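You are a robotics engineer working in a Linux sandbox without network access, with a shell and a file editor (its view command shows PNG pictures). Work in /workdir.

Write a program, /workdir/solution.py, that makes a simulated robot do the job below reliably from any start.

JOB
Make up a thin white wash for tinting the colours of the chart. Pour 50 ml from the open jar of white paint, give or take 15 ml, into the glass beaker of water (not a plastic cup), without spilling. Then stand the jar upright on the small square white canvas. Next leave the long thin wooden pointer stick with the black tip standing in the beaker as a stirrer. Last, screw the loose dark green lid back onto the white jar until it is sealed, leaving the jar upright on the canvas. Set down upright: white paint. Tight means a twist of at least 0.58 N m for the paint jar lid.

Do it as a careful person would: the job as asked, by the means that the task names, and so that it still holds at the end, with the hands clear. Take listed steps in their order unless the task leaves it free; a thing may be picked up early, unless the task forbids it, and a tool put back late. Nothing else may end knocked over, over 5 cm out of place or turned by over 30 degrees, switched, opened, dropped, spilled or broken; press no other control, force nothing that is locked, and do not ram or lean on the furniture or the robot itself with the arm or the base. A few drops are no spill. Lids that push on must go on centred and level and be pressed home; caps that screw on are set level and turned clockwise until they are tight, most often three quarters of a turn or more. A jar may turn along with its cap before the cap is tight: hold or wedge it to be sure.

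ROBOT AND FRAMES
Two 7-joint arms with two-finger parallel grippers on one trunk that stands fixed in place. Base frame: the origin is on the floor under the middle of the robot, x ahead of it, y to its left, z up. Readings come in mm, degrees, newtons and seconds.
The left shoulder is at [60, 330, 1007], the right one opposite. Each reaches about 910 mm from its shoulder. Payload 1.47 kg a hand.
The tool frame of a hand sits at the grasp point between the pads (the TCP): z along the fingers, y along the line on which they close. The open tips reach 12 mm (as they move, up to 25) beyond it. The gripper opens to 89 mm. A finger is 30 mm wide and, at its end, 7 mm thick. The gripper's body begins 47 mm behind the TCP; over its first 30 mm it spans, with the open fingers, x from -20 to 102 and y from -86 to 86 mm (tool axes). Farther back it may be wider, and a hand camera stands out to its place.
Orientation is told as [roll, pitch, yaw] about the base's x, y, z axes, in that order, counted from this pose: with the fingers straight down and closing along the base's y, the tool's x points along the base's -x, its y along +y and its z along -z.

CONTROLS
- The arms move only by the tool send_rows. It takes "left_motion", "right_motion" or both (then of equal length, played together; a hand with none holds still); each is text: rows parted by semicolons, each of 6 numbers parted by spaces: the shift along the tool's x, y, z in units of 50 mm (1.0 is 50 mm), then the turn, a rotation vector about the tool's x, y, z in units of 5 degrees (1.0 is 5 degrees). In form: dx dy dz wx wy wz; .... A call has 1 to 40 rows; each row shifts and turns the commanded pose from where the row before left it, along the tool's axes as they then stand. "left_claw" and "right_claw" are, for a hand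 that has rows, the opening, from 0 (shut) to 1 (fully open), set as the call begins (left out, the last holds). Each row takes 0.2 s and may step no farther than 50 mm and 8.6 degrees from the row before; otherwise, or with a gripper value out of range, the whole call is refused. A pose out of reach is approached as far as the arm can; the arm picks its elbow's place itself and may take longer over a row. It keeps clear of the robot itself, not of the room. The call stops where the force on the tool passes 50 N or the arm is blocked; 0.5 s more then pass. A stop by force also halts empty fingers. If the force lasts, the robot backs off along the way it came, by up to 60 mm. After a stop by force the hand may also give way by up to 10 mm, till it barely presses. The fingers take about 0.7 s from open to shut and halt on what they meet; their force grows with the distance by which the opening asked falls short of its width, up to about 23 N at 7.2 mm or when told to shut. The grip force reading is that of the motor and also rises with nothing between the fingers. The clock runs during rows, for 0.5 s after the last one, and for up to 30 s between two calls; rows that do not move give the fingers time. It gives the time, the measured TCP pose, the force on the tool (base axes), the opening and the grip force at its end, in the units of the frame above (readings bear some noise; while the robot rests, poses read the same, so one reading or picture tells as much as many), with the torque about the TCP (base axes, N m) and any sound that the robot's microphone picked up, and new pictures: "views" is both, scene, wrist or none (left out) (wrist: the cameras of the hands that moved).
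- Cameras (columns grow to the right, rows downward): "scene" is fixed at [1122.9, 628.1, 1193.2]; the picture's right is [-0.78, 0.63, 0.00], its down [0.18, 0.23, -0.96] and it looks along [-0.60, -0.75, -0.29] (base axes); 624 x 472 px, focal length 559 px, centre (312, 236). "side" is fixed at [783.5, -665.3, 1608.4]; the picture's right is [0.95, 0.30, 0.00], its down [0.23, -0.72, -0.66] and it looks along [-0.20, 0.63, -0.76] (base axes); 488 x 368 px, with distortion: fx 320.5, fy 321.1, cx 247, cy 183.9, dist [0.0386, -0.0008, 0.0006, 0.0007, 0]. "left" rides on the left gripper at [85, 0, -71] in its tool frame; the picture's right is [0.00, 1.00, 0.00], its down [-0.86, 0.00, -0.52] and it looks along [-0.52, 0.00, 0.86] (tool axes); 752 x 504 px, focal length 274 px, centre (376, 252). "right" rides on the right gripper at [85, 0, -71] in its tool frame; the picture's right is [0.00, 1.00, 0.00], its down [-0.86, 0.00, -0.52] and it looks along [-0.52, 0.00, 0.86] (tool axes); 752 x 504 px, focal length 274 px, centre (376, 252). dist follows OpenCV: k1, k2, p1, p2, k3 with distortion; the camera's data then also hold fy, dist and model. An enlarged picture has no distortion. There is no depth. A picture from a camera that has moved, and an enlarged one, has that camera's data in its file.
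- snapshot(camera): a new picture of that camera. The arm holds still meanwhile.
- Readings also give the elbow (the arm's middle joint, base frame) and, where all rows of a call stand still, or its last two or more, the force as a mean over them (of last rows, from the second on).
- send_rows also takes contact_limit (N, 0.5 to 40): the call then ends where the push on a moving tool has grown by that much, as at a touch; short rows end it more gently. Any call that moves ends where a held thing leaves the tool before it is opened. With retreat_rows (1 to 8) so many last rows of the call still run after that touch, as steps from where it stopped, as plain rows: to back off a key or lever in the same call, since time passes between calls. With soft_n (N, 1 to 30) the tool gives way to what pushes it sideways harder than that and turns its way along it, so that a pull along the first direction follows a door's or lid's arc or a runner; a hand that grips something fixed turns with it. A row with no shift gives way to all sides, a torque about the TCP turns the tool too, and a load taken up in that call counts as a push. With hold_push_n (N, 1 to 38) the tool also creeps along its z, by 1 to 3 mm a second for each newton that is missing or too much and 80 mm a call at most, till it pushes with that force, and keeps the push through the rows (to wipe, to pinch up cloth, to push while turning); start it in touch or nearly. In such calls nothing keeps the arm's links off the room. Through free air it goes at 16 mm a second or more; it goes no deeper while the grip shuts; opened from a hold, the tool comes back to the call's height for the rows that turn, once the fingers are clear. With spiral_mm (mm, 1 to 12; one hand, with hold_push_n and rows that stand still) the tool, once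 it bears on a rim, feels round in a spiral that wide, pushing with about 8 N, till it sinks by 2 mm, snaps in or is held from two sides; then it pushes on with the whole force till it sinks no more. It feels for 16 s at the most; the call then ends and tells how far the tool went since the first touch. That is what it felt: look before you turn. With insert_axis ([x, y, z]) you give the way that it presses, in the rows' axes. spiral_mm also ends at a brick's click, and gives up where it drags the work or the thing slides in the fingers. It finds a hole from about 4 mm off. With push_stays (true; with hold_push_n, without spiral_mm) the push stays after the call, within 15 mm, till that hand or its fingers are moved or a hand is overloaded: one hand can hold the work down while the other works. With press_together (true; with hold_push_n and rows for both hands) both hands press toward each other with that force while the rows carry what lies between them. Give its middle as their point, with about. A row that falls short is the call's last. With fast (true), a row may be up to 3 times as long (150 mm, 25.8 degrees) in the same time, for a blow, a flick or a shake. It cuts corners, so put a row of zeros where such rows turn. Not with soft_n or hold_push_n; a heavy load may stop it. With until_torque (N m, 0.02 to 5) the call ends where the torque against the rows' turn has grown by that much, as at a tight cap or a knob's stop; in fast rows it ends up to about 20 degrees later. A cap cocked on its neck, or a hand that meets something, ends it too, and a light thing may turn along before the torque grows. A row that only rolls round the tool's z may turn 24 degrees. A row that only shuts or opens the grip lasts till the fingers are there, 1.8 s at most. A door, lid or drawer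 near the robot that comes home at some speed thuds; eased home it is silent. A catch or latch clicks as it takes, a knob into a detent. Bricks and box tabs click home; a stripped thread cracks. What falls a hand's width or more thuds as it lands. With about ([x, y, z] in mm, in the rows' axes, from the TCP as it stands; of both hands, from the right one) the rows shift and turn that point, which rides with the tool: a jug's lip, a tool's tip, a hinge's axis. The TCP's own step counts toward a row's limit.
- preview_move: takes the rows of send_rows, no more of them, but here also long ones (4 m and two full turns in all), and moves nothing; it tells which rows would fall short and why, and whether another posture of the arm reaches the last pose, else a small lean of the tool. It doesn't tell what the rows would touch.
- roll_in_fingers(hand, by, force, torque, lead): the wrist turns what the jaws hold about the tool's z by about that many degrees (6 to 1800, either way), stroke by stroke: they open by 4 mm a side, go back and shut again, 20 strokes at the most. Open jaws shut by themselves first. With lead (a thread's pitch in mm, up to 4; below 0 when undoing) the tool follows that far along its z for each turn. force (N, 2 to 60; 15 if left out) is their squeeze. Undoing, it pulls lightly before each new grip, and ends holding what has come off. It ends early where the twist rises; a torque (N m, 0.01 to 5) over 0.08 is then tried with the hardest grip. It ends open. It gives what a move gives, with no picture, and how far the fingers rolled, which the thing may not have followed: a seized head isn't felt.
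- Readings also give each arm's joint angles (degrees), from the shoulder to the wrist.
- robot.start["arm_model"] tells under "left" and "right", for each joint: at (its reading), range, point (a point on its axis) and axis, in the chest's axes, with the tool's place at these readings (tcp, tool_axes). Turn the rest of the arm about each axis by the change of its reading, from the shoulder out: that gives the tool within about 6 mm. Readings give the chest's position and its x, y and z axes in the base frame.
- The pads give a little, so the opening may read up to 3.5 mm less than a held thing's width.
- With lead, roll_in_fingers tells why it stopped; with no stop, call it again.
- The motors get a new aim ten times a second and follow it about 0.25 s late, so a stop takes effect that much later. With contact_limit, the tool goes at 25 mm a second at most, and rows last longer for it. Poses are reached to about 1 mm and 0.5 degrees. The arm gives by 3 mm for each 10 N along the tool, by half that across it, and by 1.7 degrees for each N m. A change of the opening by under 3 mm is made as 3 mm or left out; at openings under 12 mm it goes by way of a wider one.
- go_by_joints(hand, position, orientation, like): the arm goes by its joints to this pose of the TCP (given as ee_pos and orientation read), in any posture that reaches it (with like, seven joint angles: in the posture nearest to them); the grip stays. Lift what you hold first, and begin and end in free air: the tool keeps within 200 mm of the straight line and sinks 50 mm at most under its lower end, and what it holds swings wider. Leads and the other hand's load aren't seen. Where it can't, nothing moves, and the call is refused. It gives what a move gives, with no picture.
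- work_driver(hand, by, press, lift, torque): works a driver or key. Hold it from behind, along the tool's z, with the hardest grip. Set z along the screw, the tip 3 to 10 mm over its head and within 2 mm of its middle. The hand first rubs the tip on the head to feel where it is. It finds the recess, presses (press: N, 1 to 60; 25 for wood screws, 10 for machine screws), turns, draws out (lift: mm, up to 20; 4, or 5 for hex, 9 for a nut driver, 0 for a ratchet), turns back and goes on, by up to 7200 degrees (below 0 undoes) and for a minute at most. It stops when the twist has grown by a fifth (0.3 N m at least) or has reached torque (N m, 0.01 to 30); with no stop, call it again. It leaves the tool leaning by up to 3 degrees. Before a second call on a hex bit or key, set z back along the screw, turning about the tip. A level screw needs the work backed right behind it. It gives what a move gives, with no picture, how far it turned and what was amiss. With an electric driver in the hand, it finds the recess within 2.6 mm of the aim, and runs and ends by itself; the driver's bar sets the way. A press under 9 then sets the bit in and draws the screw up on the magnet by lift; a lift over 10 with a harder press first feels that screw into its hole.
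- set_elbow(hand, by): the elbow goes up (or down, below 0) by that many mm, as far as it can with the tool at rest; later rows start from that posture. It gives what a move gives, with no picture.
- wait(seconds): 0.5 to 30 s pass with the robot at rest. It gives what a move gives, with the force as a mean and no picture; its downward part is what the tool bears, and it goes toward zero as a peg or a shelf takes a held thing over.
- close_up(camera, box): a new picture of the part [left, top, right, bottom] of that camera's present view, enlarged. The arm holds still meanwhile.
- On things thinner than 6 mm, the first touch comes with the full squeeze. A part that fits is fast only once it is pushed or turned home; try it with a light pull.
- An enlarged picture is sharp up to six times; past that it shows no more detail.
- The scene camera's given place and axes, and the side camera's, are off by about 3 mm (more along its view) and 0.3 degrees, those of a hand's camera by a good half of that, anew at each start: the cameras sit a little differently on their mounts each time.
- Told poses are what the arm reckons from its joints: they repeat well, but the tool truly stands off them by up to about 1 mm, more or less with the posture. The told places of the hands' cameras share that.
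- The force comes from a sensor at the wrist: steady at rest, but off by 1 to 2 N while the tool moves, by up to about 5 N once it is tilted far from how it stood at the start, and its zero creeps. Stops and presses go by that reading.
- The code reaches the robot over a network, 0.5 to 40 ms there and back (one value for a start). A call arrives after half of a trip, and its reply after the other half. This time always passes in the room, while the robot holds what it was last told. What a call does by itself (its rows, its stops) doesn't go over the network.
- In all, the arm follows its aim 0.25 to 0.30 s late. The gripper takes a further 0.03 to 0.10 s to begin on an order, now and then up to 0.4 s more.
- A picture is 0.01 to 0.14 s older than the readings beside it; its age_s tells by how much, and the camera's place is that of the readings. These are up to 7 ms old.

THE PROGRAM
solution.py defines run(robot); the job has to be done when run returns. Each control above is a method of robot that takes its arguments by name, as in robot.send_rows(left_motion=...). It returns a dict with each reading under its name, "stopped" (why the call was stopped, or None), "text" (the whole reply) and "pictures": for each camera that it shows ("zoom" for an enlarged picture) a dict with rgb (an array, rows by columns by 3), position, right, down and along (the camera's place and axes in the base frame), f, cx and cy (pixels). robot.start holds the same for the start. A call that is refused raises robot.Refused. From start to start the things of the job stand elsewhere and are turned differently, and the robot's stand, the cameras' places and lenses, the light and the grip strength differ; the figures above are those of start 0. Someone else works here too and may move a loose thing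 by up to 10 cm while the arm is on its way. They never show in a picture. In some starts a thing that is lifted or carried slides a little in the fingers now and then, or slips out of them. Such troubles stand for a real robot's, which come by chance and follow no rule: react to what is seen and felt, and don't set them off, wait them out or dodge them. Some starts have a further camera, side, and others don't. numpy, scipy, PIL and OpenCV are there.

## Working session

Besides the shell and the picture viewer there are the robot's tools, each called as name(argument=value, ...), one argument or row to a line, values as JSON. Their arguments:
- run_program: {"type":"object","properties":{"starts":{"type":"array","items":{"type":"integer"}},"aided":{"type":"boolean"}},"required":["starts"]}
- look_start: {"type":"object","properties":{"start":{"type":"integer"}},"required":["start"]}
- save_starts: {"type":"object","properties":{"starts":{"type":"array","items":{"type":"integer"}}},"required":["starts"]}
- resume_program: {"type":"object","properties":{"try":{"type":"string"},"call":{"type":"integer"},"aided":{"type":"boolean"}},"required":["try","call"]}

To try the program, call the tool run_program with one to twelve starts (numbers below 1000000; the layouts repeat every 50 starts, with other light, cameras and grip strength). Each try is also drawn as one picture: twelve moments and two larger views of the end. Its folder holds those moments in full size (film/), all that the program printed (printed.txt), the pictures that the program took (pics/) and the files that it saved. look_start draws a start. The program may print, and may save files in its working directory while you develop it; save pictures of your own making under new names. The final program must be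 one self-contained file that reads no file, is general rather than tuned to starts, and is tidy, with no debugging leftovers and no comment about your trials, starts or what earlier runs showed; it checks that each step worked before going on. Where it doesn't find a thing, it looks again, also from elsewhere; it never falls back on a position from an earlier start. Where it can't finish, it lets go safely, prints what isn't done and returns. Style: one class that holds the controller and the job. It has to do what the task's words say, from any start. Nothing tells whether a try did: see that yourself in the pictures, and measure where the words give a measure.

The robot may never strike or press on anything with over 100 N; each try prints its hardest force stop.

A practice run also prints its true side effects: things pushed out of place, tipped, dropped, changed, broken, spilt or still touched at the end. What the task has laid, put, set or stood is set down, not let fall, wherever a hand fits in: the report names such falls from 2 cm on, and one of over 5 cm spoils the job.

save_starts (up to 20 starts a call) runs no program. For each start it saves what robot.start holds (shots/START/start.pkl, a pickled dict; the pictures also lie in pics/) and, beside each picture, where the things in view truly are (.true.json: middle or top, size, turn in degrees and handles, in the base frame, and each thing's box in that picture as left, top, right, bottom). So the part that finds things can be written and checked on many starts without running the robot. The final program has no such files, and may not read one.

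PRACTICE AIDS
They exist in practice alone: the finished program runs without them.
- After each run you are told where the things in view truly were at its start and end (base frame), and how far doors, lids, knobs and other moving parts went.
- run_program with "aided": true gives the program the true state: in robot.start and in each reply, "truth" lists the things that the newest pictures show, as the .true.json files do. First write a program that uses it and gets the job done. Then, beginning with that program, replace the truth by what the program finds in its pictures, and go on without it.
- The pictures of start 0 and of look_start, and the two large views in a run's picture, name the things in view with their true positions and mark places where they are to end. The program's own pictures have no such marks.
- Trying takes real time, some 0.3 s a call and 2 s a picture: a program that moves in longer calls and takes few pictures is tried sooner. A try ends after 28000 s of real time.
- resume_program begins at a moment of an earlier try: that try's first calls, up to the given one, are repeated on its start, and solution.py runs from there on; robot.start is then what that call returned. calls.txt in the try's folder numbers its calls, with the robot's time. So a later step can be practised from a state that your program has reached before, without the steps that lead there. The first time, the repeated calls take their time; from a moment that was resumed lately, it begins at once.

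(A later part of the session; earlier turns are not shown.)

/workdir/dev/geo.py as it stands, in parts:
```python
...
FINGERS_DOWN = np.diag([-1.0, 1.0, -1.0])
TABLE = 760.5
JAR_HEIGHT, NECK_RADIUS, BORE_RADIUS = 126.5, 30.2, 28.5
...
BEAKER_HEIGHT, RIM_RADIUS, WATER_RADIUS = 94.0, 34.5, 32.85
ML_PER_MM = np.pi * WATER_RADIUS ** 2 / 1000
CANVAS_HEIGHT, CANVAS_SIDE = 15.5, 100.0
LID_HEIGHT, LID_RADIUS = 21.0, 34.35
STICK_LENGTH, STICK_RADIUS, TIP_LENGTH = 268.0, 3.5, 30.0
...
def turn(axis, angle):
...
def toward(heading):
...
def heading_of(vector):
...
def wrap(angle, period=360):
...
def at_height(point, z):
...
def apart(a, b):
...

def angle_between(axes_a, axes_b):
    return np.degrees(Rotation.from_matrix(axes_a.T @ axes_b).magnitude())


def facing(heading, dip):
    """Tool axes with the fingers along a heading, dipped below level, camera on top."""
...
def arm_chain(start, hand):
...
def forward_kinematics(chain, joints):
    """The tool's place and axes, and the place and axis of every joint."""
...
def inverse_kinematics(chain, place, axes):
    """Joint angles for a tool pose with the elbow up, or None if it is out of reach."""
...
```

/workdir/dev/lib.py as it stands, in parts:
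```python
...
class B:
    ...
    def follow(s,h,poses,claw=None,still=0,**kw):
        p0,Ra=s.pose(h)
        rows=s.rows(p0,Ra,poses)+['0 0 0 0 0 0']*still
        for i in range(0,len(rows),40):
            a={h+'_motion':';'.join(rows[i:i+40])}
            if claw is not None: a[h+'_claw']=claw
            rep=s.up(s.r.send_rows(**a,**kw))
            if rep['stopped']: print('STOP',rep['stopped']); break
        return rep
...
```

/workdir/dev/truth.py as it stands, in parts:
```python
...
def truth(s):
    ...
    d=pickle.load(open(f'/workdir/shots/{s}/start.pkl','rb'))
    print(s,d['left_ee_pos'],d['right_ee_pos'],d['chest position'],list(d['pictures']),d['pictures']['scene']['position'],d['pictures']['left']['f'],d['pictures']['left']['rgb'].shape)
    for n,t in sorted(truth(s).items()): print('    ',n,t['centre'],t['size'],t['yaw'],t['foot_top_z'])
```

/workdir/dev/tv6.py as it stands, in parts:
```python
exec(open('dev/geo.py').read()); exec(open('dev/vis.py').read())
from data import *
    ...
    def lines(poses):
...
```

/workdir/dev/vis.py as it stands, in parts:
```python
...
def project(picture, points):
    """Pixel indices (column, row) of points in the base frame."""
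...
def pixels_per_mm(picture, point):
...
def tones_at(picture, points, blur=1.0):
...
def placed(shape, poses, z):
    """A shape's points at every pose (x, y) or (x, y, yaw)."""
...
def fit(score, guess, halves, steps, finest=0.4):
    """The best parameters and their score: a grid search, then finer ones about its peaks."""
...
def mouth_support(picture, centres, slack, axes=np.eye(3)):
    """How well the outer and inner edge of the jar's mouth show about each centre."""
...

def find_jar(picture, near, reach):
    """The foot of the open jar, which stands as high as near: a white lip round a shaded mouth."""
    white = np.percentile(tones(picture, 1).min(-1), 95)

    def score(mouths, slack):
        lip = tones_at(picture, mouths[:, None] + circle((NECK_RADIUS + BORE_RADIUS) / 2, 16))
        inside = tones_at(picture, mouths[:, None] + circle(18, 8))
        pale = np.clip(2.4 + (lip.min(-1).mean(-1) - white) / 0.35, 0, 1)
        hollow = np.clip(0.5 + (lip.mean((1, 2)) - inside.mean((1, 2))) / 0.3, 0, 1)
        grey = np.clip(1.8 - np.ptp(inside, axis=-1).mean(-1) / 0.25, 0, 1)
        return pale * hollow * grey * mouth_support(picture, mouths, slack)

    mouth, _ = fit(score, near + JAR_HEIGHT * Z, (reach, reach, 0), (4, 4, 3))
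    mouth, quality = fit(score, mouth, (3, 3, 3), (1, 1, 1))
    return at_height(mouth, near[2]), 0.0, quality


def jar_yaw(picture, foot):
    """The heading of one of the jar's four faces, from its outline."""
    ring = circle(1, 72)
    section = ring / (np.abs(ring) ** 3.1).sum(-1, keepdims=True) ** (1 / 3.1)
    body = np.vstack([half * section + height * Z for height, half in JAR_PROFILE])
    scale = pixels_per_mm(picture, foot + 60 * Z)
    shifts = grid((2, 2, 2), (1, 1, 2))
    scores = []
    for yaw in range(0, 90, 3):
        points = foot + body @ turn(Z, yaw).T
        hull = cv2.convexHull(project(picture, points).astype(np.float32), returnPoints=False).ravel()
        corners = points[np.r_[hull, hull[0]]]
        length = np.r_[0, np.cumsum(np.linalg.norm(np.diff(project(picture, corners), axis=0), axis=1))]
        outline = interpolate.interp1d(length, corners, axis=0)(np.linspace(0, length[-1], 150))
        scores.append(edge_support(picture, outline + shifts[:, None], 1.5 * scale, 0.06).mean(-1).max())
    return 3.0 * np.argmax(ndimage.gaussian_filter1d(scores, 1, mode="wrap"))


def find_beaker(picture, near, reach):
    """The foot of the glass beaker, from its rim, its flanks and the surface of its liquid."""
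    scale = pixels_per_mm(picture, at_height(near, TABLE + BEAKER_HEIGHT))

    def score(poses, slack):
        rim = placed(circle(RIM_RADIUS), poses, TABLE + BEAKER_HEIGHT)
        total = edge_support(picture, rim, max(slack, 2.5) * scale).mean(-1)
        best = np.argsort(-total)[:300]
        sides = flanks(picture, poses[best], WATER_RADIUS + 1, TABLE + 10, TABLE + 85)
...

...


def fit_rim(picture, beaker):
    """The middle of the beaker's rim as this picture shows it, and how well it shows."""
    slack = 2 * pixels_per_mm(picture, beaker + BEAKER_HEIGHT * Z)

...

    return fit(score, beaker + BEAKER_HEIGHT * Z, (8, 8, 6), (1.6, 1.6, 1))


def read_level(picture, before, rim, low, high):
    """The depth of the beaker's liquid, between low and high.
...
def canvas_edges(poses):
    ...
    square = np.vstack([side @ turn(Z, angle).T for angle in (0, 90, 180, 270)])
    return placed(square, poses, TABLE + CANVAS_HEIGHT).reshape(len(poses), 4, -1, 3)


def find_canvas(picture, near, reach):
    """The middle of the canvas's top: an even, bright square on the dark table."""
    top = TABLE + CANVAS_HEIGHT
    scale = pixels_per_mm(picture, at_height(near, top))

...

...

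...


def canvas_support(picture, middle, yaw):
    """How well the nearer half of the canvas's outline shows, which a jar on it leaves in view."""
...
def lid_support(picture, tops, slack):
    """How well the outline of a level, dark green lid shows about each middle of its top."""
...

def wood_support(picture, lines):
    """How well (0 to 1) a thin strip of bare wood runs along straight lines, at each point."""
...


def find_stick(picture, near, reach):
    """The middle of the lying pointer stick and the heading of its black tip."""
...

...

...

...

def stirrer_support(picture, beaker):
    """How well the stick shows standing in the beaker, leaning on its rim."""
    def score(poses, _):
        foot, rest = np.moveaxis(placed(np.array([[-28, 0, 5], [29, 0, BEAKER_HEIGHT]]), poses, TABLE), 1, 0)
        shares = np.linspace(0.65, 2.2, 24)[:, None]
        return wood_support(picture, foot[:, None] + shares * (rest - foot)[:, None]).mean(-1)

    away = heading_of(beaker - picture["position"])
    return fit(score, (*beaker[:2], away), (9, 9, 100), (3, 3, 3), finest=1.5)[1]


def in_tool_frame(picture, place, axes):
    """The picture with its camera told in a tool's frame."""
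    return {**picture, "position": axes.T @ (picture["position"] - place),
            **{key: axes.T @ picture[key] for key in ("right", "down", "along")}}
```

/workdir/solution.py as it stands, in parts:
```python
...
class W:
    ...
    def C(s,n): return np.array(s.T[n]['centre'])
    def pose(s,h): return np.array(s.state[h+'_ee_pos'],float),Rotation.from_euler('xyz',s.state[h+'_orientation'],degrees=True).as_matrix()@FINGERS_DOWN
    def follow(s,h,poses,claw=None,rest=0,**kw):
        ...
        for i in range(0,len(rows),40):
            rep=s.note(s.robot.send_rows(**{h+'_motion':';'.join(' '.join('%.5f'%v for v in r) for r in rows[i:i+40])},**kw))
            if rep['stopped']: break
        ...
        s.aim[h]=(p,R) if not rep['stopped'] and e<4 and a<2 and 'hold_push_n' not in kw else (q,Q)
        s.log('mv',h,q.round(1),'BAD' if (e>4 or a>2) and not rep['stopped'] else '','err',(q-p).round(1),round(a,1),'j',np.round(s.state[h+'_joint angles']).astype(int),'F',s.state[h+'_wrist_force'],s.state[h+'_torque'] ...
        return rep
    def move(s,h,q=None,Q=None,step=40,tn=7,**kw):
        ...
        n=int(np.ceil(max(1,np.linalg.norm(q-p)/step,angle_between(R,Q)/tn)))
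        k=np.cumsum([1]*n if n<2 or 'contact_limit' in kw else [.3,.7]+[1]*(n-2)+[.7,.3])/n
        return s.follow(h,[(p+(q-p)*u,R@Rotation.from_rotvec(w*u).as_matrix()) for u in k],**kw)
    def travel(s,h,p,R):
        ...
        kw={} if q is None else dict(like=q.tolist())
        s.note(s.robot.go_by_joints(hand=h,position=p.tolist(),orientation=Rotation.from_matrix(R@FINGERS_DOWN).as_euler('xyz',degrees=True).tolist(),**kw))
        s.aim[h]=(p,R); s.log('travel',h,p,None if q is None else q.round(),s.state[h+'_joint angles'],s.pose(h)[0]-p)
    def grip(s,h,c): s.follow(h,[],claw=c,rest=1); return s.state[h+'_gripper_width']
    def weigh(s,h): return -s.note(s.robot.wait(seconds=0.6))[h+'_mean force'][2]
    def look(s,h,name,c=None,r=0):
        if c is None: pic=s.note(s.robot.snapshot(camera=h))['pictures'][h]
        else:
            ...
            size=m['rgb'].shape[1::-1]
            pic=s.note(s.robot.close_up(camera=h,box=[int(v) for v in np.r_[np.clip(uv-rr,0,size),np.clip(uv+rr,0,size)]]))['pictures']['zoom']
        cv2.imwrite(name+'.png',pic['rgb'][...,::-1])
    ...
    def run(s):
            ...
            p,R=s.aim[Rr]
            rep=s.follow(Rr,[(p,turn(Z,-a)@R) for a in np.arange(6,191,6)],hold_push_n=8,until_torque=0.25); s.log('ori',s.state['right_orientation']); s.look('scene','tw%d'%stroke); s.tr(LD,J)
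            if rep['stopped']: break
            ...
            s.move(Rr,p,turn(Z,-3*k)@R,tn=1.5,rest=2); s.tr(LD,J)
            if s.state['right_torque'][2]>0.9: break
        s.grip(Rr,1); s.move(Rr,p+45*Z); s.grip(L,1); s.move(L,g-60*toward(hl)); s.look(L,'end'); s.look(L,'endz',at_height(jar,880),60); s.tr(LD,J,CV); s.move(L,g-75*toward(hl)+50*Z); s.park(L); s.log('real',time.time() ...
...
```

View /workdir/v/a.png

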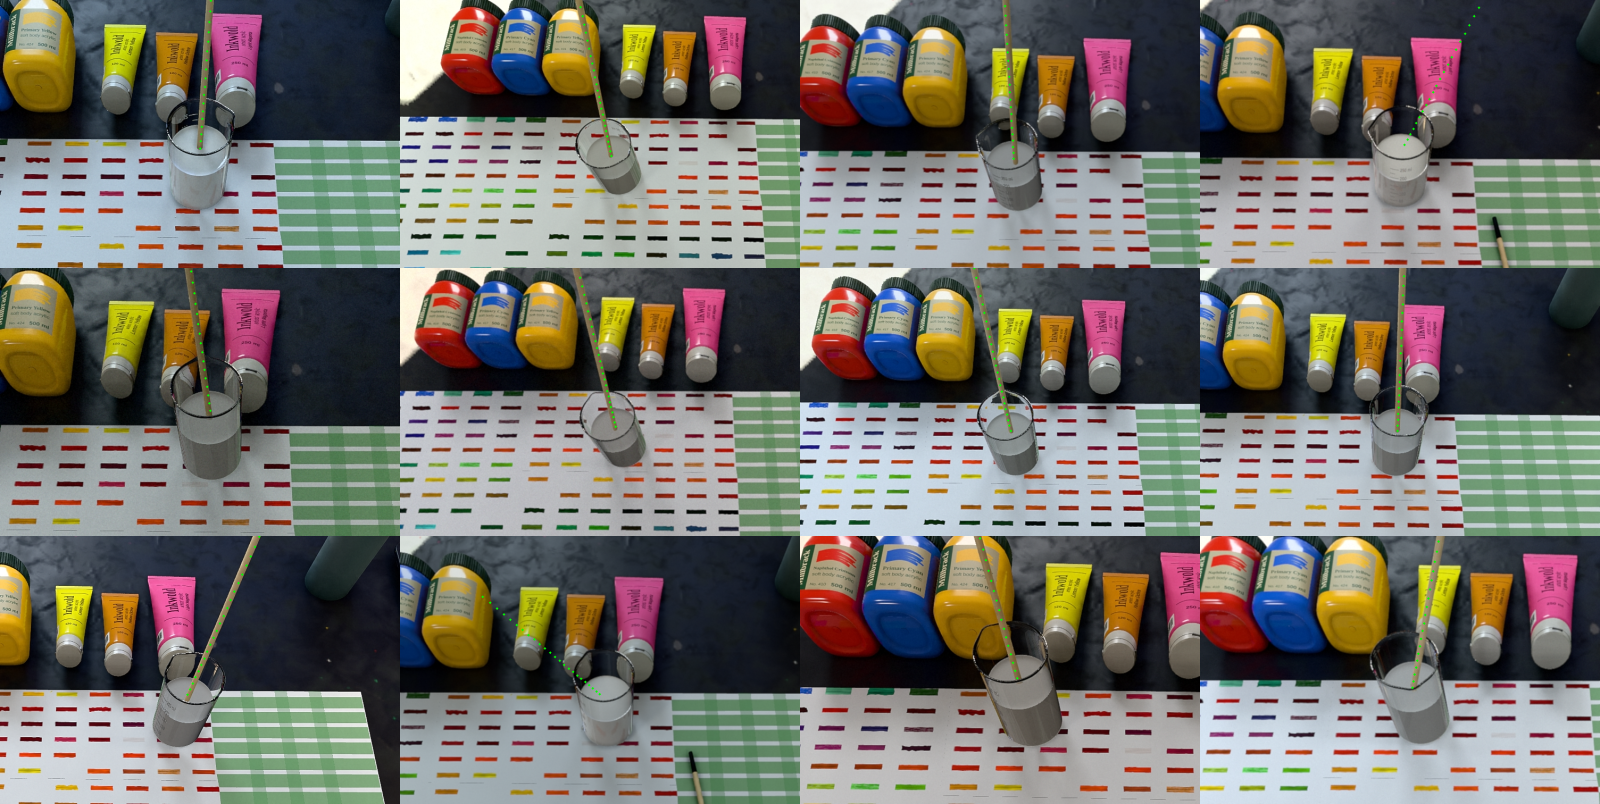

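```bash
cd /workdir && python3 - <<'EOF'
s=open('dev/vis.py').read()
a=s.index('def wood_support'); b=s.index('def find_stick')
s=s[:a]+'''def strip_tones(picture, lines):
    """The tones along straight lines, and along either side of a stick that would lie on them."""
    across = np.cross(lines[:, -1:] - lines[:, :1], lines - picture["position"])
    across *= (2.5 * STICK_RADIUS) / np.linalg.norm(across, axis=-1, keepdims=True)
    blur = round(1.3 * pixels_per_mm(picture, lines.mean((0, 1))))
    return np.array([tones_at(picture, lines + side * across, blur) for side in (0, -1, 1)])


def wood_support(picture, lines):
    """How well (0 to 1) a thin strip of bare wood runs along straight lines, at each point."""
    middle, left, right = strip_tones(picture, lines) @ [1, -0.3, -0.7]
    return np.tanh(np.maximum(middle - np.maximum(left, right), 0) / 0.15)


'''+s[b:]
a=s.index('def stirrer_support'); b=s.index('def in_tool_frame')
s=s[:a]+'''def stirrer_support(picture, beaker):
    """How well the stick shows leaning in the beaker: a strip of one warm hue that stands out."""
    line = np.array([-28, 0, 5]) + np.outer(np.linspace(0.65, 2.2, 24), [57, 0, BEAKER_HEIGHT - 5])

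    def score(poses, _):
        middle, *sides = strip_tones(picture, placed(line, poses, TABLE))
        wood = np.median(middle, axis=1, keepdims=True)
        warm = np.clip(wood @ [1, 0, -1] / 0.2, 0, 1)
        even = np.clip(2 - (middle - wood).std(-1) / 0.045, 0, 1)
        distinct = np.clip(np.linalg.norm(middle - sides, axis=-1).min(0) / 0.3, 0, 1)
        return (warm * even * distinct).mean(-1)

    away = heading_of(beaker - picture["position"])
    return fit(score, (*beaker[:2], away), (9, 9, 100), (3, 3, 3), finest=1.5)[1]


'''+s[b:]
# jar: yaw first, then the finder that uses it, then the in-hand fit
a=s.index('def find_jar'); b=s.index('def jar_yaw'); c=s.index('def find_beaker')
s=s[:a]+s[b:c]+s[a:b].replace('''    return at_height(mouth, near[2]), 0.0, quality''','''    foot = at_height(mouth, near[2])
    return foot, jar_yaw(picture, foot), quality''')+'''def fit_held_mouth(picture, mouth):
    """The held jar's mouth in the tool frame, from where it was last, and how well it shows."""
    def score(slides, slack):
        return mouth_support(picture, mouth + slides @ HELD_JAR_AXES.T, slack, HELD_JAR_AXES)

    slide, quality = fit(score, (0, 0, -8), (12, 4, 20), (2, 2, 2))
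    return mouth + HELD_JAR_AXES @ slide, quality


'''+s[c:]
s=s.replace('''def fit_held_mouth(picture, mouth):''','''def fit_held_mouth(picture, mouth, axes):''').replace('HELD_JAR_AXES','axes')
s=s.replace('''    """The middle of the beaker's rim as this picture shows it, and how well it shows."""''','''    """The middle of the beaker's rim as this picture shows it."""''').replace('(1.6, 1.6, 1))\n','(1.6, 1.6, 1))[0]\n')
s=s.replace('''    top = TABLE + CANVAS_HEIGHT
    scale = pixels_per_mm(picture, at_height(near, top))''','''    top = CANVAS_TOP
    scale = pixels_per_mm(picture, at_height(near, top))''').replace('TABLE + CANVAS_HEIGHT','CANVAS_TOP')
open('dev/vis.py','w').write(s)
g=open('dev/geo.py').read()
g=g.replace('CANVAS_HEIGHT, CANVAS_SIDE = 15.5, 100.0','CANVAS_TOP, CANVAS_SIDE = TABLE + 15.5, 100.0')
g=g.replace('''def angle_between(''','''def limited(vector, length):
    return vector * length / max(np.linalg.norm(vector), length)


def angle_between(''')
open('dev/geo.py','w').write(g)
EOF
cat > dev/job.py <<'EOF'


# --------------------------------------------------------------------- job

OTHER = {"left": "right", "right": "left"}
LOOKOUTS = {"left": [(470, 250, 1080), (540, 90, 1080)],
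            "right": [(450, -330, 1080), (540, -150, 1080)]}
SIDE_POSTS = {"left": (690, 130, 1070), "right": (430, -500, 1080)}
TABLE_HALVES = {"left": (700, 240), "right": (640, -190)}
FINDERS = {"jar": (find_jar, 0.45), "beaker": (find_beaker, 0.33), "canvas": (find_canvas, 0.5),
           "stick": (find_stick, 0.78), "lid": (find_lid, 0.3)}  # finder, least score

DOSE, DOSE_TOLERANCE = 50.0, 15.0
SEALED_TORQUE, AIMED_TORQUE = 0.58, 0.88
JAR_DIP, JAR_GRIP_HEIGHT = 24.0, 58.0
HELD_JAR_AXES = facing(0, JAR_DIP).T
HELD_MOUTH = HELD_JAR_AXES @ [8, 0, JAR_HEIGHT - JAR_GRIP_HEIGHT]
TILTS = 0, 20, 30, 40, 50, 60, 70, 80, 90
LIP_OVER_RIM = 160, 145, 115, 95, 76, 58, 38, 25, 22
HELD_TIP = np.array([-170.0, 0, 22])
JAR_REACH = {"right": 680, "left": 920}  # to turn the lid from above, to hold from the side
LEVEL_REACH = 886
CLEAR_HEIGHT = 950.0
TRIES = 5


class WhiteWash:
    """Controls the two arms and does the job. A step that goes wrong raises RuntimeError."""

    def __init__(self, robot):
        self.robot = robot
        self.readings = dict(robot.start)
        self.chain = {hand: arm_chain(robot.start, hand) for hand in OTHER}
        self.shoulder = {hand: self.chain[hand]["points"][0] for hand in OTHER}
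        self.aim = {hand: self.pose(hand) for hand in OTHER}
        self.camera = {hand: in_tool_frame(robot.start["pictures"][hand], *self.pose(hand))
                       for hand in OTHER}
        self.trail = {hand: [] for hand in OTHER}  # the poses by which a held thing came
        self.mouth = HELD_MOUTH  # of the held jar, in the tool frame
        self.tilt = 0.0
        self.water = None
        self.poured = 0.0
        self.canvas_drawn = False
        self.jar = self.jar_heading = None  # once it stands on the canvas
        self.lid_turn = 0.0

    # ---- motion

    def call(self, control, **arguments):
        reply = getattr(self.robot, control)(**arguments)
        self.readings.update(reply)
        return reply

    def pose(self, hand):
        angles = Rotation.from_euler("xyz", self.readings[hand + "_orientation"], degrees=True)
        return np.array(self.readings[hand + "_ee_pos"], float), angles.as_matrix() @ FINGERS_DOWN

    def width(self, hand):
        return self.readings[hand + "_gripper_width"]

    def miss(self, hand, place, axes):
        """How far the tool is from a pose, with a degree counted as 1.5 mm."""
        reached, tool = self.pose(hand)
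        return max(np.linalg.norm(reached - place), 1.5 * angle_between(tool, axes))

    def follow(self, hand, poses, claw=None, rest=0, **options):
        """Takes the tool through poses. True if the touch or twist asked for ended that early."""
        place, axes = self.aim[hand]
        rows = []
        for next_place, next_axes in poses:
            spin = Rotation.from_matrix(axes.T @ next_axes).as_rotvec(degrees=True)
            row = np.r_[axes.T @ (next_place - place) / 50, spin / 5]
            rows.append(" ".join(f"{value:.5f}" for value in row))
            place, axes = next_place, next_axes
        rows += ["0 0 0 0 0 0"] * rest
        if claw is not None:
            options[hand + "_claw"] = claw
        stopped = None
        while rows and not stopped:
            options[hand + "_motion"], rows = ";".join(rows[:40]), rows[40:]
            stopped = self.call("send_rows", **options)["stopped"]
        astray = stopped or self.miss(hand, place, axes) > 2.2
        self.aim[hand] = self.pose(hand) if astray else (place, axes)
        feeling = "contact_limit" in options or "until_torque" in options
        if stopped and (not feeling or "left the tool" in stopped):
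            raise RuntimeError(stopped)
        return bool(stopped)

    def line(self, hand, place, axes, step, eased=False):
        """Poses on the straight way to a pose, at most step apart."""
        start, tool = self.aim[hand]
        spin = Rotation.from_matrix(tool.T @ axes).as_rotvec()
        count = int(np.ceil(max(1, np.linalg.norm(place - start) / step, angle_between(tool, axes) / 6)))
        strides = [0.3, 0.7, *[1] * (count - 2), 0.7, 0.3] if eased and count > 1 else [1] * count
        return [(start + share * (place - start), tool @ Rotation.from_rotvec(share * spin).as_matrix())
                for share in np.cumsum(strides) / count]

    def move(self, hand, place, axes, step=35, **options):
        for _ in range(2):
            self.follow(hand, self.line(hand, place, axes, step, eased=True), **options)
            if self.miss(hand, place, axes) <= 2.2:
                return
        if self.miss(hand, place, axes) > 12:
            raise RuntimeError(f"the {hand} hand cannot reach {np.round(place)}")

    def lower(self, hand, place, axes, force=4.0):
        """Feels its way to a pose. True if something was touched on the way."""
        return self.follow(hand, self.line(hand, place, axes, 2.5), contact_limit=force)

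    def travel(self, hand, place, axes):
        """Takes an empty hand to a pose in free air, into a posture that keeps the elbow up."""
        place = np.array(place, float)
        if self.miss(hand, place, axes) < 2:
            return
        joints = inverse_kinematics(self.chain[hand], place, axes)
        posture = {} if joints is None else {"like": joints.tolist()}
        angles = Rotation.from_matrix(axes @ FINGERS_DOWN).as_euler("xyz", degrees=True)
        stopped = self.call("go_by_joints", hand=hand, position=place.tolist(),
                            orientation=angles.tolist(), **posture)["stopped"]
        self.aim[hand] = self.pose(hand) if stopped else (place, axes)
        if stopped:
            raise RuntimeError(stopped)

    def park(self, hand):
        self.travel(hand, LOOKOUTS[hand][0], facing(0, 45))

    def load(self, hand):
        return -self.call("wait", seconds=0.6)[hand + "_mean force"][2]

    # ---- holding

    def grasp(self, hand, thing, least, most):
        self.follow(hand, [], claw=0, rest=1)
        if not least <= self.width(hand) <= most:
            raise RuntimeError(f"the {hand} fingers did not close on the {thing}")

    def carry(self, hand, place, axes, step=25):
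        width = self.width(hand)
        self.trail[hand].append(self.aim[hand])
        self.move(hand, place, axes, step)
        if self.width(hand) < width - 4:
            raise RuntimeError(f"the {hand} hand's load has slipped")

    def release(self, hand):
        self.follow(hand, [], claw=1, rest=1)
        self.trail[hand] = []

    def withdraw(self, hand):
        """Opens the hand and takes it back, up and to its lookout."""
        self.release(hand)
        place, axes = self.aim[hand]
        if place[2] < CLEAR_HEIGHT:
            back = place - 60 * axes[:, 2]
            up = at_height(place - 100 * axes[:, 2], max(back[2], CLEAR_HEIGHT))
            for stop in (back, up):
                self.follow(hand, self.line(hand, stop, axes, 30, eased=True))
        self.park(hand)

    def put_back(self, hand):
        """Returns what the hand still holds by the way that it came, and withdraws."""
        trail = self.trail[hand]
        if trail and self.width(hand) > 3:
            while len(trail) > 1:
                self.move(hand, *trail.pop(), step=25)
            place, axes = trail[0]
            self.lower(hand, place - 4 * Z, axes)
        self.withdraw(hand)

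    # ---- looking

    def look(self, hand, middle=None, radius=None):
        """The hand's picture, enlarged on a ball about middle if one is given."""
        if middle is not None:
            camera, (place, axes) = self.camera[hand], self.pose(hand)
            local = axes.T @ (middle - place)
            half = radius * pixels_per_mm(camera, local)
            corners = np.clip(project(camera, local) + [[-half], [half]], 0, camera["rgb"].shape[1::-1])
            if 16 < np.ptp(corners, axis=0).min() < 440:
                box = corners.astype(int).ravel().tolist()
                return dict(self.call("close_up", camera=hand, box=box)["pictures"]["zoom"])
        return dict(self.call("snapshot", camera=hand)["pictures"][hand])

    def sight(self, thing, hand, near, radius, reach):
        """The thing's place and yaw if the hand sees it within reach of near, else None."""
        finder, least = FINDERS[thing]
        middle = near + {"jar": 75, "beaker": 50}.get(thing, 0) * Z
        place, yaw, score = finder(self.look(hand, middle, radius), near, reach)
        return (place, yaw) if score >= least and apart(place, near) <= reach else None

    def search(self, thing, first_hand, height=TABLE):
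        """Looks the table over for a thing, from two places with each free hand."""
        for hand in (first_hand, OTHER[first_hand]):
            if self.trail[hand]:
                continue
            area, seen = at_height(TABLE_HALVES[hand], height), None
            for lookout, reach in product(LOOKOUTS[hand], (200, 360)):
                self.travel(hand, lookout, facing(0, 45))
                guess = FINDERS[thing][0](self.look(hand, area + 40 * Z, reach), area, reach)[0]
                seen = self.sight(thing, hand, guess, 170, 70)
                if seen:
                    break
            self.park(hand)
            if seen:
                return seen
        raise RuntimeError(f"the {thing} is nowhere to be seen")

    def confirm(self, thing, hand, near, radius):
        seen = self.sight(thing, hand, near, radius, 24)
        if not seen:
            raise RuntimeError(f"the {thing} is not where it should be")
        return seen

    # ---- the jar

    def jar_pose(self, foot, heading):
        axes = facing(heading, JAR_DIP)
        return foot + JAR_HEIGHT * Z - axes @ self.mouth, axes

    def track_mouth(self, hand):
        """Follows the jar as it slides in the fingers. False if its mouth is not seen there."""
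        picture = in_tool_frame(self.look(hand), *self.pose(hand))
        mouth, score = fit_held_mouth(picture, self.mouth, HELD_JAR_AXES)
        if score > 0.35 and np.linalg.norm(mouth - self.mouth) > 3:
            self.mouth = mouth
        return score > 0.35

    def take_jar(self, hand):
        """Lifts the jar by two of its faces, and returns its weight."""
        self.mouth = HELD_MOUTH
        foot, yaw = self.search("jar", "right")
        ahead = 0.7 * heading_of(foot - self.shoulder[hand])
        place, axes = self.jar_pose(foot, ahead + wrap(yaw - ahead, 90))
        self.travel(hand, place - 100 * axes[:, 2] + 70 * Z, axes)
        foot, yaw = self.confirm("jar", hand, foot, 130)
        ahead = heading_of(axes[:, 2])
        heading = ahead + wrap(yaw - ahead, 90)
        place, axes = self.jar_pose(foot, heading)
        self.move(hand, place - 90 * axes[:, 2], axes)
        foot, _ = self.confirm("jar", hand, foot, 85)
        place, axes = self.jar_pose(foot, heading)
        self.move(hand, place - 65 * axes[:, 2], axes)
        self.move(hand, place, axes, step=20)
        if not self.track_mouth(hand):
            raise RuntimeError("the jar is not between the fingers")
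        tare = self.load(hand)
        self.grasp(hand, "jar", 69, 79)
        self.carry(hand, place + 130 * Z, axes, step=18)
        return self.load(hand) - tare

    # ---- step 1: pour

    def pouring_pose(self, beaker, tilt):
        """The left tool's pose with the jar tipped to the right and its lip over the beaker."""
        heading = heading_of(beaker + 70 * Y - self.shoulder["left"]) - 6
        way = toward(heading - 80)
        axes = turn(np.cross(Z, way), tilt) @ facing(heading, JAR_DIP)
        lip = self.mouth + NECK_RADIUS * HELD_JAR_AXES @ toward(-80)
        height = BEAKER_HEIGHT + np.interp(tilt, TILTS, LIP_OVER_RIM)
        return beaker + height * Z - 8 * way - axes @ lip, axes

    def tip_jar(self, beaker, tilt, pace, rest=0):
        tilts = np.linspace(self.tilt, tilt, int(abs(tilt - self.tilt) / pace) + 2)[1:]
        self.tilt = tilt
        self.follow("left", [self.pouring_pose(beaker, each) for each in tilts], rest=rest)

    def watch_beaker(self, beaker):
        """Brings the right camera low beside the beaker, and returns the beaker's place."""
        shoulder = self.shoulder["right"]
        heading = heading_of(beaker - shoulder)
        post = shoulder + min(800, apart(beaker, shoulder) - 230) * toward(heading)
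        self.travel("right", at_height(post, 980), facing(heading, 25))
        seen, _ = self.confirm("beaker", "right", beaker, 120)
        self.move("right", at_height(post, 835), facing(heading, 20))
        return seen if apart(seen, beaker) > 10 else (seen + beaker) / 2

    def view_beaker(self, beaker):
        picture = self.look("right", beaker + 63 * Z, 72)
        if find_beaker(picture, beaker, 12)[2] < FINDERS["beaker"][1]:
            raise RuntimeError("the beaker is no longer under the jar")
        return picture

    def dose(self, beaker, weight):
        """Tips the jar little by little till the level in the beaker has risen by the dose."""
        dry_tilt = np.clip(70 - 11 * (weight - 2.1), 45, 68)
        self.tip_jar(beaker, dry_tilt - 4, 5)
        self.tip_jar(beaker, dry_tilt, 1.5)
        before = self.view_beaker(beaker)
        rim = fit_rim(before, beaker)
        if self.water is None:
            self.water = read_level(before, None, rim, 28, 52)

        def measure():
            level = read_level(self.view_beaker(beaker), before, rim, self.water - 1, self.water + 24)
            self.poured = (level - self.water) * ML_PER_MM

        while self.poured < DOSE - 4 and self.tilt < min(dry_tilt + 14, 100):
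            self.track_mouth("left")
            self.tip_jar(beaker, self.tilt + np.clip((DOSE - 1 - self.poured) / 14, 0.3, 1.99), 1, rest=1)
            earlier = self.poured
            measure()
            if self.poured < earlier + 2 or self.poured < 5:
                dry_tilt += 2
        self.tip_jar(beaker, self.tilt - 12, 4, rest=3)
        self.track_mouth("left")
        self.tip_jar(beaker, 0, 6, rest=8)
        measure()

    def pour_paint(self):
        if self.poured < DOSE - 10:
            beaker, _ = self.search("beaker", "left")
            weight = self.take_jar("left")
            place, axes = self.pouring_pose(beaker, 0)
            self.carry("left", place + [-60, 50, 0], axes)
            beaker = self.watch_beaker(beaker)
            self.carry("left", *self.pouring_pose(beaker, 0))
            self.track_mouth("left")
            self.move("left", *self.pouring_pose(beaker, 0))
            self.view_beaker(beaker)
            try:
                self.dose(beaker, weight)
            finally:
                if self.tilt:
                    self.tip_jar(beaker, 0, 5)
            self.withdraw("right")
        if not DOSE - 10 <= self.poured <= DOSE + DOSE_TOLERANCE:
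            raise RuntimeError(f"{self.poured:.0f} ml of paint are in the beaker")

    # ---- step 2: the jar onto the canvas

    def shortfall(self, place):
        """The shift that brings a jar at this place within reach of both hands."""
        shift = np.zeros(3)
        for hand, reach in JAR_REACH.items():
            out = at_height(place + shift - self.shoulder[hand], 0)
            shift += limited(out, reach) - out
        return shift

    def draw_canvas(self, canvas):
        """Slides the canvas a little nearer under the right fingertips."""
        shift = self.shortfall(canvas)
        way = shift / np.linalg.norm(shift)
        axes = facing(heading_of(-way), 90)
        self.travel("right", canvas + 15 * way + 135 * Z, axes)
        touch = self.confirm("canvas", "right", canvas, 120)[0] + 15 * way + 23 * Z
        self.move("right", touch + 12 * Z, axes, claw=0.45)
        if not self.lower("right", touch - 8 * Z, axes):
            raise RuntimeError("the fingers did not meet the canvas")
        self.canvas_drawn = True
        end = self.aim["right"][0] + limited(shift + 15 * way, 42)
        self.follow("right", self.line("right", end, axes, 5), hold_push_n=4)
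        self.move("right", end + 30 * Z, axes)
        self.withdraw("right")

    def stand_jar(self):
        canvas, _ = self.search("canvas", "right", CANVAS_TOP)
        if np.linalg.norm(self.shortfall(canvas)) > 14 and not self.canvas_drawn:
            self.draw_canvas(canvas)
            canvas, _ = self.search("canvas", "right", CANVAS_TOP)
        foot = canvas + limited(self.shortfall(canvas), 30)
        heading = heading_of(foot - self.shoulder["left"]) + 9  # as the left hand will hold it
        lowest = self.jar_pose(foot + 8 * toward(heading) - 10 * Z, heading)
        hand = "left"
        if not self.trail[hand] or inverse_kinematics(self.chain[hand], *lowest) is None:
            self.put_back(hand)
            hand = "right"
            self.take_jar(hand)
        self.carry(hand, *self.jar_pose(foot + 120 * Z, heading))

        watcher = OTHER[hand]
        self.travel(watcher, SIDE_POSTS[watcher], facing(heading_of(canvas - SIDE_POSTS[watcher]), 25))
        seen = self.confirm("canvas", watcher, canvas, 130)
        self.track_mouth(hand)
        self.move(hand, *self.jar_pose(foot + 22 * Z, heading), step=20)
        if canvas_support(self.look(watcher, canvas, 130), *seen) < 0.3 \
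                or not self.lower(hand, *self.jar_pose(foot - 8 * Z, heading)):
            self.move(hand, *self.jar_pose(foot + 120 * Z, heading), step=20)
            raise RuntimeError("the canvas is not under the jar")
        self.withdraw(hand)
        self.park(watcher)
        self.jar, self.jar_heading = self.confirm("jar", "right", foot, 130)[0], heading

    # ---- step 3: the stirrer

    def take_stick(self):
        def pose(height):
            place = middle + (STICK_LENGTH / 2 + HELD_TIP[0]) * toward(yaw)
            return at_height(place, TABLE + height), facing(yaw + 180, 90)

        middle, yaw = self.search("stick", "left")
        self.travel("left", *pose(140))
        middle, yaw = self.confirm("stick", "left", middle, 250)
        self.move("left", *pose(70), claw=0.4)
        self.confirm("stick", "left", middle, 250)
        self.move("left", *pose(34))
        self.lower("left", *pose(21))
        self.move("left", *pose(self.aim["left"][0][2] - TABLE + 2.5))
        self.grasp("left", "stick", 4, 10)
        self.carry("left", *pose(170))

    def swing(self, hand, heading):
        """Turns a hand that points down to a heading, the way round that its wrist allows."""
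        place, axes = self.aim[hand]
        arm = heading_of(place - self.shoulder[hand])
        for angle in np.linspace(wrap(heading_of(axes[:, 0]) - arm), wrap(heading - arm), 3)[1:]:
            self.carry(hand, place, facing(arm + angle, 90))

    def stirrer_stands(self, beaker):
        return stirrer_support(self.look("left", beaker + 30 * X + 130 * Z, 170), beaker) > 0.65

    def add_stirrer(self):
        def pose(tip, lean):
            axes = facing(heading, lean)
            return tip - axes @ HELD_TIP, axes

        beaker, _ = self.search("beaker", "left")
        if self.stirrer_stands(beaker):
            return
        heading = heading_of(beaker - self.shoulder["left"])
        self.take_stick()
        self.swing("left", heading)
        self.carry("left", *pose(beaker - 180 * toward(heading + 40) + 135 * Z, 20))
        beaker, _ = self.confirm("beaker", "left", beaker, 110)
        self.carry("left", *pose(beaker + 130 * Z, 20))
        self.carry("left", *pose(beaker - 16 * toward(heading) + 28 * Z, 24), step=12)
        self.lower("left", *pose(beaker - 22 * toward(heading) - 8 * Z, 25), force=2.5)
        self.follow("left", [], claw=0.4, rest=3)
        self.withdraw("left")
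        if not self.stirrer_stands(beaker):
            raise RuntimeError("the stick does not stand in the beaker")

    # ---- step 4: the lid

    def held_lid(self, picture):
        """The middle of the lid's top between the right fingers, as the picture shows it."""
        place, _ = self.pose("right")
        top, score = fit(partial(lid_support, picture), place - 4 * Z, (14, 14, 10), (2, 2, 2), 0.25)
        if score < 0.25:
            raise RuntimeError("the lid does not sit level in the fingers")
        return top

    def take_lid(self):
        """Lifts the lid by its very middle. Returns where it shows then, in the tool frame."""
        lid, _ = self.search("lid", "right", TABLE + LID_HEIGHT)
        arm = heading_of(lid - self.shoulder["right"])
        angle = np.clip(wrap(heading_of(lid - self.jar) - arm), -160, 160)
        axes, crosswise = facing(arm + angle, 90), facing(arm + angle - np.copysign(90, angle), 90)

        # The camera's own error turns with the hand and the lid does not, so two looks part them.
        above = at_height(lid, CLEAR_HEIGHT)
        self.travel("right", above, crosswise)
        first, _ = self.confirm("lid", "right", lid, 110)
        self.move("right", above, axes, rest=1)
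        second, _ = self.confirm("lid", "right", first, 110)
        error = np.linalg.solve((axes - crosswise)[:2, :2], (second - first)[:2])
        lid = second - axes[:, :2] @ error

        self.move("right", lid + 45 * Z, axes)
        self.confirm("lid", "right", lid, 200)
        self.move("right", lid + 1.5 * Z, axes, step=12)
        self.grasp("right", "lid", 64, 72)
        centred = axes.T @ (self.held_lid(self.look("right")) - self.pose("right")[0])
        self.carry("right", at_height(lid, CLEAR_HEIGHT), axes)
        return centred

    def twist(self, axis, angle, **options):
        """Turns the right hand clockwise about an upright axis. True if the twist ended that."""
        place, axes = self.aim["right"]
        turns = [turn(Z, -each) for each in np.linspace(0, angle, int(angle / 6) + 2)[1:]]
        stopped = self.follow("right", [(axis + each @ (place - axis), each @ axes) for each in turns],
                              **options)
        self.lid_turn += angle_between(axes, self.pose("right")[1])
        return stopped

    def start_lid(self):
        """Sets the lid on the jar's neck and turns it into the thread."""
        centred = self.take_lid()
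        heading = self.jar_heading + 120
        axes = facing(heading, 90)
        self.swing("right", heading)
        self.carry("right", at_height(self.jar - 62 * toward(heading), CLEAR_HEIGHT), axes)

        # Lid and mouth are measured in one picture, so the camera's error drops out.
        picture, (place, _) = self.look("right"), self.pose("right")
        lid = self.held_lid(picture)
        mouth, score = fit(partial(mouth_support, picture), self.jar + JAR_HEIGHT * Z,
                           (16, 16, 8), (2, 2, 2), 0.25)
        if score < 0.4:
            raise RuntimeError("the jar's mouth is not where it should be")
        seated = place + mouth + 5.5 * Z - lid
        self.carry("right", seated + 42 * Z, axes)
        self.carry("right", seated + 24 * Z, axes)
        if not self.lower("right", seated - 8 * Z, axes, 5) or self.pose("right")[0][2] > seated[2] + 6:
            raise RuntimeError("the lid did not go onto the neck")
        self.jar = at_height(self.pose("right")[0] + lid - place - axes @ centred, CANVAS_TOP)
        self.follow("right", [], rest=3, hold_push_n=10)
        self.trail["right"] = []
        self.twist(self.jar, 130, hold_push_n=10)
        self.release("right")
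        self.move("right", at_height(self.jar, CLEAR_HEIGHT), self.aim["right"][1])

    def hold_jar(self):
        """Takes the jar's body between the level left fingers, with the tips if it is far."""
        way, axes = toward(self.jar_heading), facing(self.jar_heading, -2)
        short = max(18, apart(self.jar, self.shoulder["left"]) - LEVEL_REACH)
        place = self.jar - short * way + 60 * Z
        self.travel("left", place - 75 * way + 52 * Z, axes)
        self.move("left", place - 60 * way, axes)
        self.move("left", place, axes, step=12)
        self.grasp("left", "jar", 45, 86)

    def tighten_lid(self):
        """One stroke of the right hand while the left holds the jar. Returns the twist reached."""
        axes = facing(self.jar_heading + 70, 90)
        self.travel("right", at_height(self.jar, CLEAR_HEIGHT), axes)
        self.move("right", self.jar + (JAR_HEIGHT + 6.5) * Z, axes, step=15)
        zero, torque = self.readings["right_torque"][2], 0.0
        self.grasp("right", "lid", 64, 72)
        self.hold_jar()
        if self.twist(self.jar, 160, hold_push_n=6, until_torque=0.25):
            for _ in range(14):
                self.twist(self.jar, 2.5, rest=2)
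                torque = max(torque, self.readings["right_torque"][2] - zero)
                if torque >= AIMED_TORQUE:
                    break
            self.follow("right", [(self.aim["right"][0], turn(Z, 2) @ self.aim["right"][1])])
        self.release("left")
        self.release("right")
        self.withdraw("left")
        self.withdraw("right")
        return torque

    def close_jar(self):
        if not self.lid_turn:
            self.jar, _ = self.search("jar", "right", CANVAS_TOP)
            self.start_lid()
        torque = self.tighten_lid()
        if torque < 1.1 * SEALED_TORQUE:
            raise RuntimeError(f"the lid took a twist of only {torque:.2f} N m")
        self.confirm("lid", "right", self.jar + (JAR_HEIGHT + 2) * Z, 170)

    # ---- the whole job

    def succeeds(self, action):
        try:
            action()
        except (RuntimeError, self.robot.Refused) as trouble:
            print(f"{action.__name__}: {trouble}")
            return False
        return True

    def clear_hands(self):
        """Sets down whatever is held and parks both arms, the empty one first."""
        for hand in sorted(OTHER, key=lambda hand: len(self.trail[hand])):
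            self.put_back(hand)

    def attempt(self, step):
        for _ in range(TRIES):
            if self.succeeds(step):
                return True
            if not any(self.succeeds(self.clear_hands) for _ in range(3)):
                break
        return False

    def run(self):
        steps = {"bring the arms over the table": self.clear_hands,
                 "pour the paint into the beaker": self.pour_paint,
                 "stand the jar on the canvas": self.stand_jar,
                 "stand the stick in the beaker": self.add_stirrer,
                 "screw the lid on": self.close_jar}
        for done, step in enumerate(steps.values()):
            if not self.attempt(step):
                print("Not done:", "; ".join(list(steps)[done:]))
                return
        print(f"Done: {self.poured:.0f} ml poured, the stirrer stands and the jar is sealed.")


def run(robot):
    WhiteWash(robot).run()
EOF
cat > dev/dbg.py <<'EOF'


import pickle as _pk, time as _tm, traceback as _tb, sys as _sys
_F=[None]
def _r(x):
    if isinstance(x,np.ndarray): return np.round(x,1).tolist() if x.ndim<2 else 'h%.0f/d%.0f'%(heading_of(np.cross(Z,x[:,1])),np.degrees(np.arcsin(np.clip(-x[2,2],-1,1))))
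    if isinstance(x,(float,np.floating)): return round(float(x),2)
    if isinstance(x,tuple): return tuple(_r(v) for v in x)
    if isinstance(x,dict): return x.get('id','{}')
    return x
def _log(*a):
    w=_F[0]; print('%d %.1f'%(w.n,w.readings['t']),*[_r(x) for x in a],file=w.f,flush=True)
def _traced(f):
    def g(*a,**k):
        t=_tm.process_time(); r=f(*a,**k); _log('  SEE',f.__name__,tuple(a[:3]),'->',r,'%.1fs'%(_tm.process_time()-t)); return r
    return g
for _n in 'find_jar find_beaker find_canvas find_stick find_lid fit_held_mouth fit_rim read_level canvas_support stirrer_support'.split(): globals()[_n]=_traced(globals()[_n])
FINDERS={k:(globals()[v[0].__name__],)+v[1:] for k,v in FINDERS.items()}
class Dbg(WhiteWash):
    def __init__(s,robot):
        s.f=open('log.txt','w'); s.n=0; s.T={}; _F[0]=s; super().__init__(robot)
    def call(s,control,**a):
        s.n+=1; fr=_sys._getframe(1); names=[]
        while fr:
            if fr.f_code.co_name in WhiteWash.__dict__ and fr.f_code.co_name not in('run','attempt','succeeds','follow','look'): names.append(fr.f_code.co_name)
            fr=fr.f_back
        rep=super().call(control,**a)
        h=a.get('hand') or ('left' if 'left_motion' in a else 'right' if 'right_motion' in a else None)
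        if h:
            p,R=s.pose(h); _log('<'.join(names[:3]),h[0].upper(),p,R,'j',np.round(rep[h+'_joint angles']).astype(int),'F',rep[h+'_wrist_force'],rep[h+'_torque'],'w',rep[h+'_gripper_width'])
        ex=[l[:150] for l in rep['text'].split('\n') if not l.startswith(('left_','right_','chest','t:','taken','left joints','right joints')) and 'it has an f' not in l]
        if ex: _log('  TEXT',ex)
        for x in rep.get('truth',[]):
            n=x['name']
            if 'tape' not in n and not(n=='paint jar lid' and x['centre'][0]>850) and 'pictures' in rep and rep['pictures']:
                v=(x['centre'],x['yaw'],x['tilt'])
                if s.T.get(n)!=v: _log('  TRUTH',n,*v)
                s.T[n]=v
        return rep
    def look(s,hand,*a):
        p=super().look(hand,*a); p['id']='#%d'%s.n
        cv2.imwrite('im%03d.png'%s.n,p['rgb'][...,::-1]); _pk.dump({**{k:v for k,v in p.items() if k!='rgb'},'pose':s.pose(hand),'args':a},open('im%03d.pkl'%s.n,'wb'))
        return p
    def held_lid(s,p):
        r=super().held_lid(p); q,R=s.pose('right'); _log('  SEE held_lid',p,R.T@(r-q),lid_support(p,r[None],.8)[0]); return r
    def succeeds(s,action):
        _log('STEP',action.__name__,'state',repr({k:_r(getattr(s,k)) for k in('water','poured','canvas_drawn','jar','jar_heading','lid_turn')}))
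        def logged():
            try: action()
            except Exception as e: _log('TROUBLE',repr(e),_tb.format_exc().count('File')); raise
        logged.__name__=action.__name__
        return super().succeeds(logged)
def run(robot):
    t=_tm.time(); w=Dbg(robot)
    try: w.run()
    except Exception: _log('EXC',_tb.format_exc()); print('EXC')
    _log('END real',_tm.time()-t,'turn',w.lid_turn)
EOF
cat > dev/mk.sh <<'EOF'
#!/bin/bash
cd /workdir/dev; cat geo.py vis.py job.py "$@" > ../solution.py; cd ..; python3 -c "import solution" && wc -l solution.py
EOF
bash dev/mk.sh dbg.py
cat > dev/paths.py <<'EOF'
import sys; sys.path[:0]=['/workdir','/workdir/dev']
exec(''.join(open('dev/%s.py'%n).read() for n in('geo','vis','job')))
import pickle
from truth import truth
class R: pass
def pts(ch,q):
    p,A,P,_=forward_kinematics(ch,q)
    loc=[(x,y,12) for x in(-15,15) for y in(-52,-44,44,52)]+[(x,y,z) for x in(-20,20) for y in(-86,0,86) for z in(-47,-80)]+[(102,0,-50),(-45,0,-150),(-45,0,-220),(-45,0,-280)]
    return p+np.array(loc)@A.T
def clear(ch,a,b,obs):
    qa,qb=inverse_kinematics(ch,np.array(a[0],float),a[1]),inverse_kinematics(ch,np.array(b[0],float),b[1])
    if qa is None or qb is None: return -999
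    m=999
    for u in np.linspace(0,1,25):
        P=pts(ch,qa+(qb-qa)*u)
        for c,r,top in obs: m=min(m,np.hypot(np.maximum(np.hypot(*(P[:,:2]-c[:2]).T)-r,0),np.maximum(P[:,2]-top,0)).min())
    return m
res={}
for k in range(20):
    r=R(); r.start=pickle.load(open(f'shots/{k}/start.pkl','rb')); w=WhiteWash(r); T=truth(k)
    jar,bk,cv,st=[np.array(T[n]['centre']) for n in('white paint jar','brush water pot','mini canvas','pointer stick')]; jar[2]=bk[2]=TABLE; cv[2]=CANVAS_TOP; lid=jar+[-130,-100,21]
    foot=cv+limited(w.shortfall(cv),65); hd=heading_of(foot-w.shoulder['left'])+9
    base=[(jar,2000,TABLE+21),(bk,36,855),(jar+[140,-120,0],35,821),(jar+[160,-415,0],50,915)]; J0=[(jar,42,887)]; J1=[(foot,42,905)]; S=[(bk+70*X,50,990)]
    lo={h:(LOOKOUTS[h][0],facing(0,45)) for h in OTHER}
    def t(n,h,b,obs): res.setdefault(n,[]).append(int(clear(w.chain[h],lo[h],b,base+obs)))
    for h in OTHER:
        p,A=w.jar_pose(jar,0); t('pre'+h,h,(p-100*A[:,2]+70*Z,A),J0); t('back'+h,h,(at_height(p-100*A[:,2],950),A),J0)
        p,A=w.jar_pose(foot,hd); t('post'+h,h,(at_height(p-100*A[:,2],950),A),J1)
        t('side'+h,h,(SIDE_POSTS[h],facing(heading_of(cv-SIDE_POSTS[h]),25)),[(foot,60,1060)]); t('look2'+h,h,(LOOKOUTS[h][1],facing(0,45)),J0+S)
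    sh=w.shoulder['right']; h=heading_of(bk-sh); post=sh+min(800,apart(bk,sh)-230)*toward(h); t('watch','right',(at_height(post,980),facing(h,25)),[]); t('watchback','right',(at_height(post-94*toward(h),950),facing(h,20)),[])
    t('drag','right',(cv-15*toward(hd-9)+135*Z,facing(hd-9,90)),[]); t('stick','left',(at_height(st-36*toward(8),900),facing(188,90)),J1)
    h=heading_of(bk-w.shoulder['left']); t('stickback','left',(at_height(bk-55*toward(h),955),facing(h,25)),S)
    t('lid','right',(at_height(lid,950),facing(heading_of(lid-foot)-90,90)),J1); t('top','right',(at_height(foot,950),facing(hd+70,90)),J1); t('end','right',(at_height(foot,965),facing(hd-65,90)),J1)
    g=foot-max(18,apart(foot,w.shoulder['left'])-886)*toward(hd)+60*Z; t('hold','left',(g-75*toward(hd)+52*Z,facing(hd,-2)),J1+S+[(foot,60,1300)]); t('holdback','left',(at_height(g-100*toward(hd),950),facing(hd,-2)),J1+S+[(foot,60,1300)])
    res.setdefault('leftplaces',[]).append(int(inverse_kinematics(w.chain['left'],*w.jar_pose(foot+8*toward(hd)-10*Z,hd)) is not None))
for n,v in res.items(): print(n,min(v),v if min(v)<20 else '')
EOF
python3 dev/paths.py
```

```text
1061 solution.py
preleft 59 
backleft 74 
postleft 67 
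sideleft -999 [-999, -999, -999, -999, -999, -999, -999, -999, -999, -999, -999, -999, -999, -999, -999, -999, -999, -999, -999, -999]
look2left 180 
preright 62 
backright 75 
postright 48 
sideright -999 [141, 122, 173, -999, 169, 145, 145, 178, 88, 148, 161, 153, 136, 132, 159, 109, 167, 175, 156, 140]
look2right 181 
watch 179 
watchback 150 
drag 49 
stick 106 
stickback 58 
lid 53 
top 33 
end 48 
hold 17 [36, 36, 20, 17, 21, 20, 19, 21, 19, 36, 20, 19, 20, 43, 21, 20, 36, 37, 21, 20]
holdback 44 
leftplaces 0 [0, 0, 1, 1, 0, 1, 1, 1, 1, 0, 1, 1, 1, 0, 0, 1, 0, 0, 0, 0]
```

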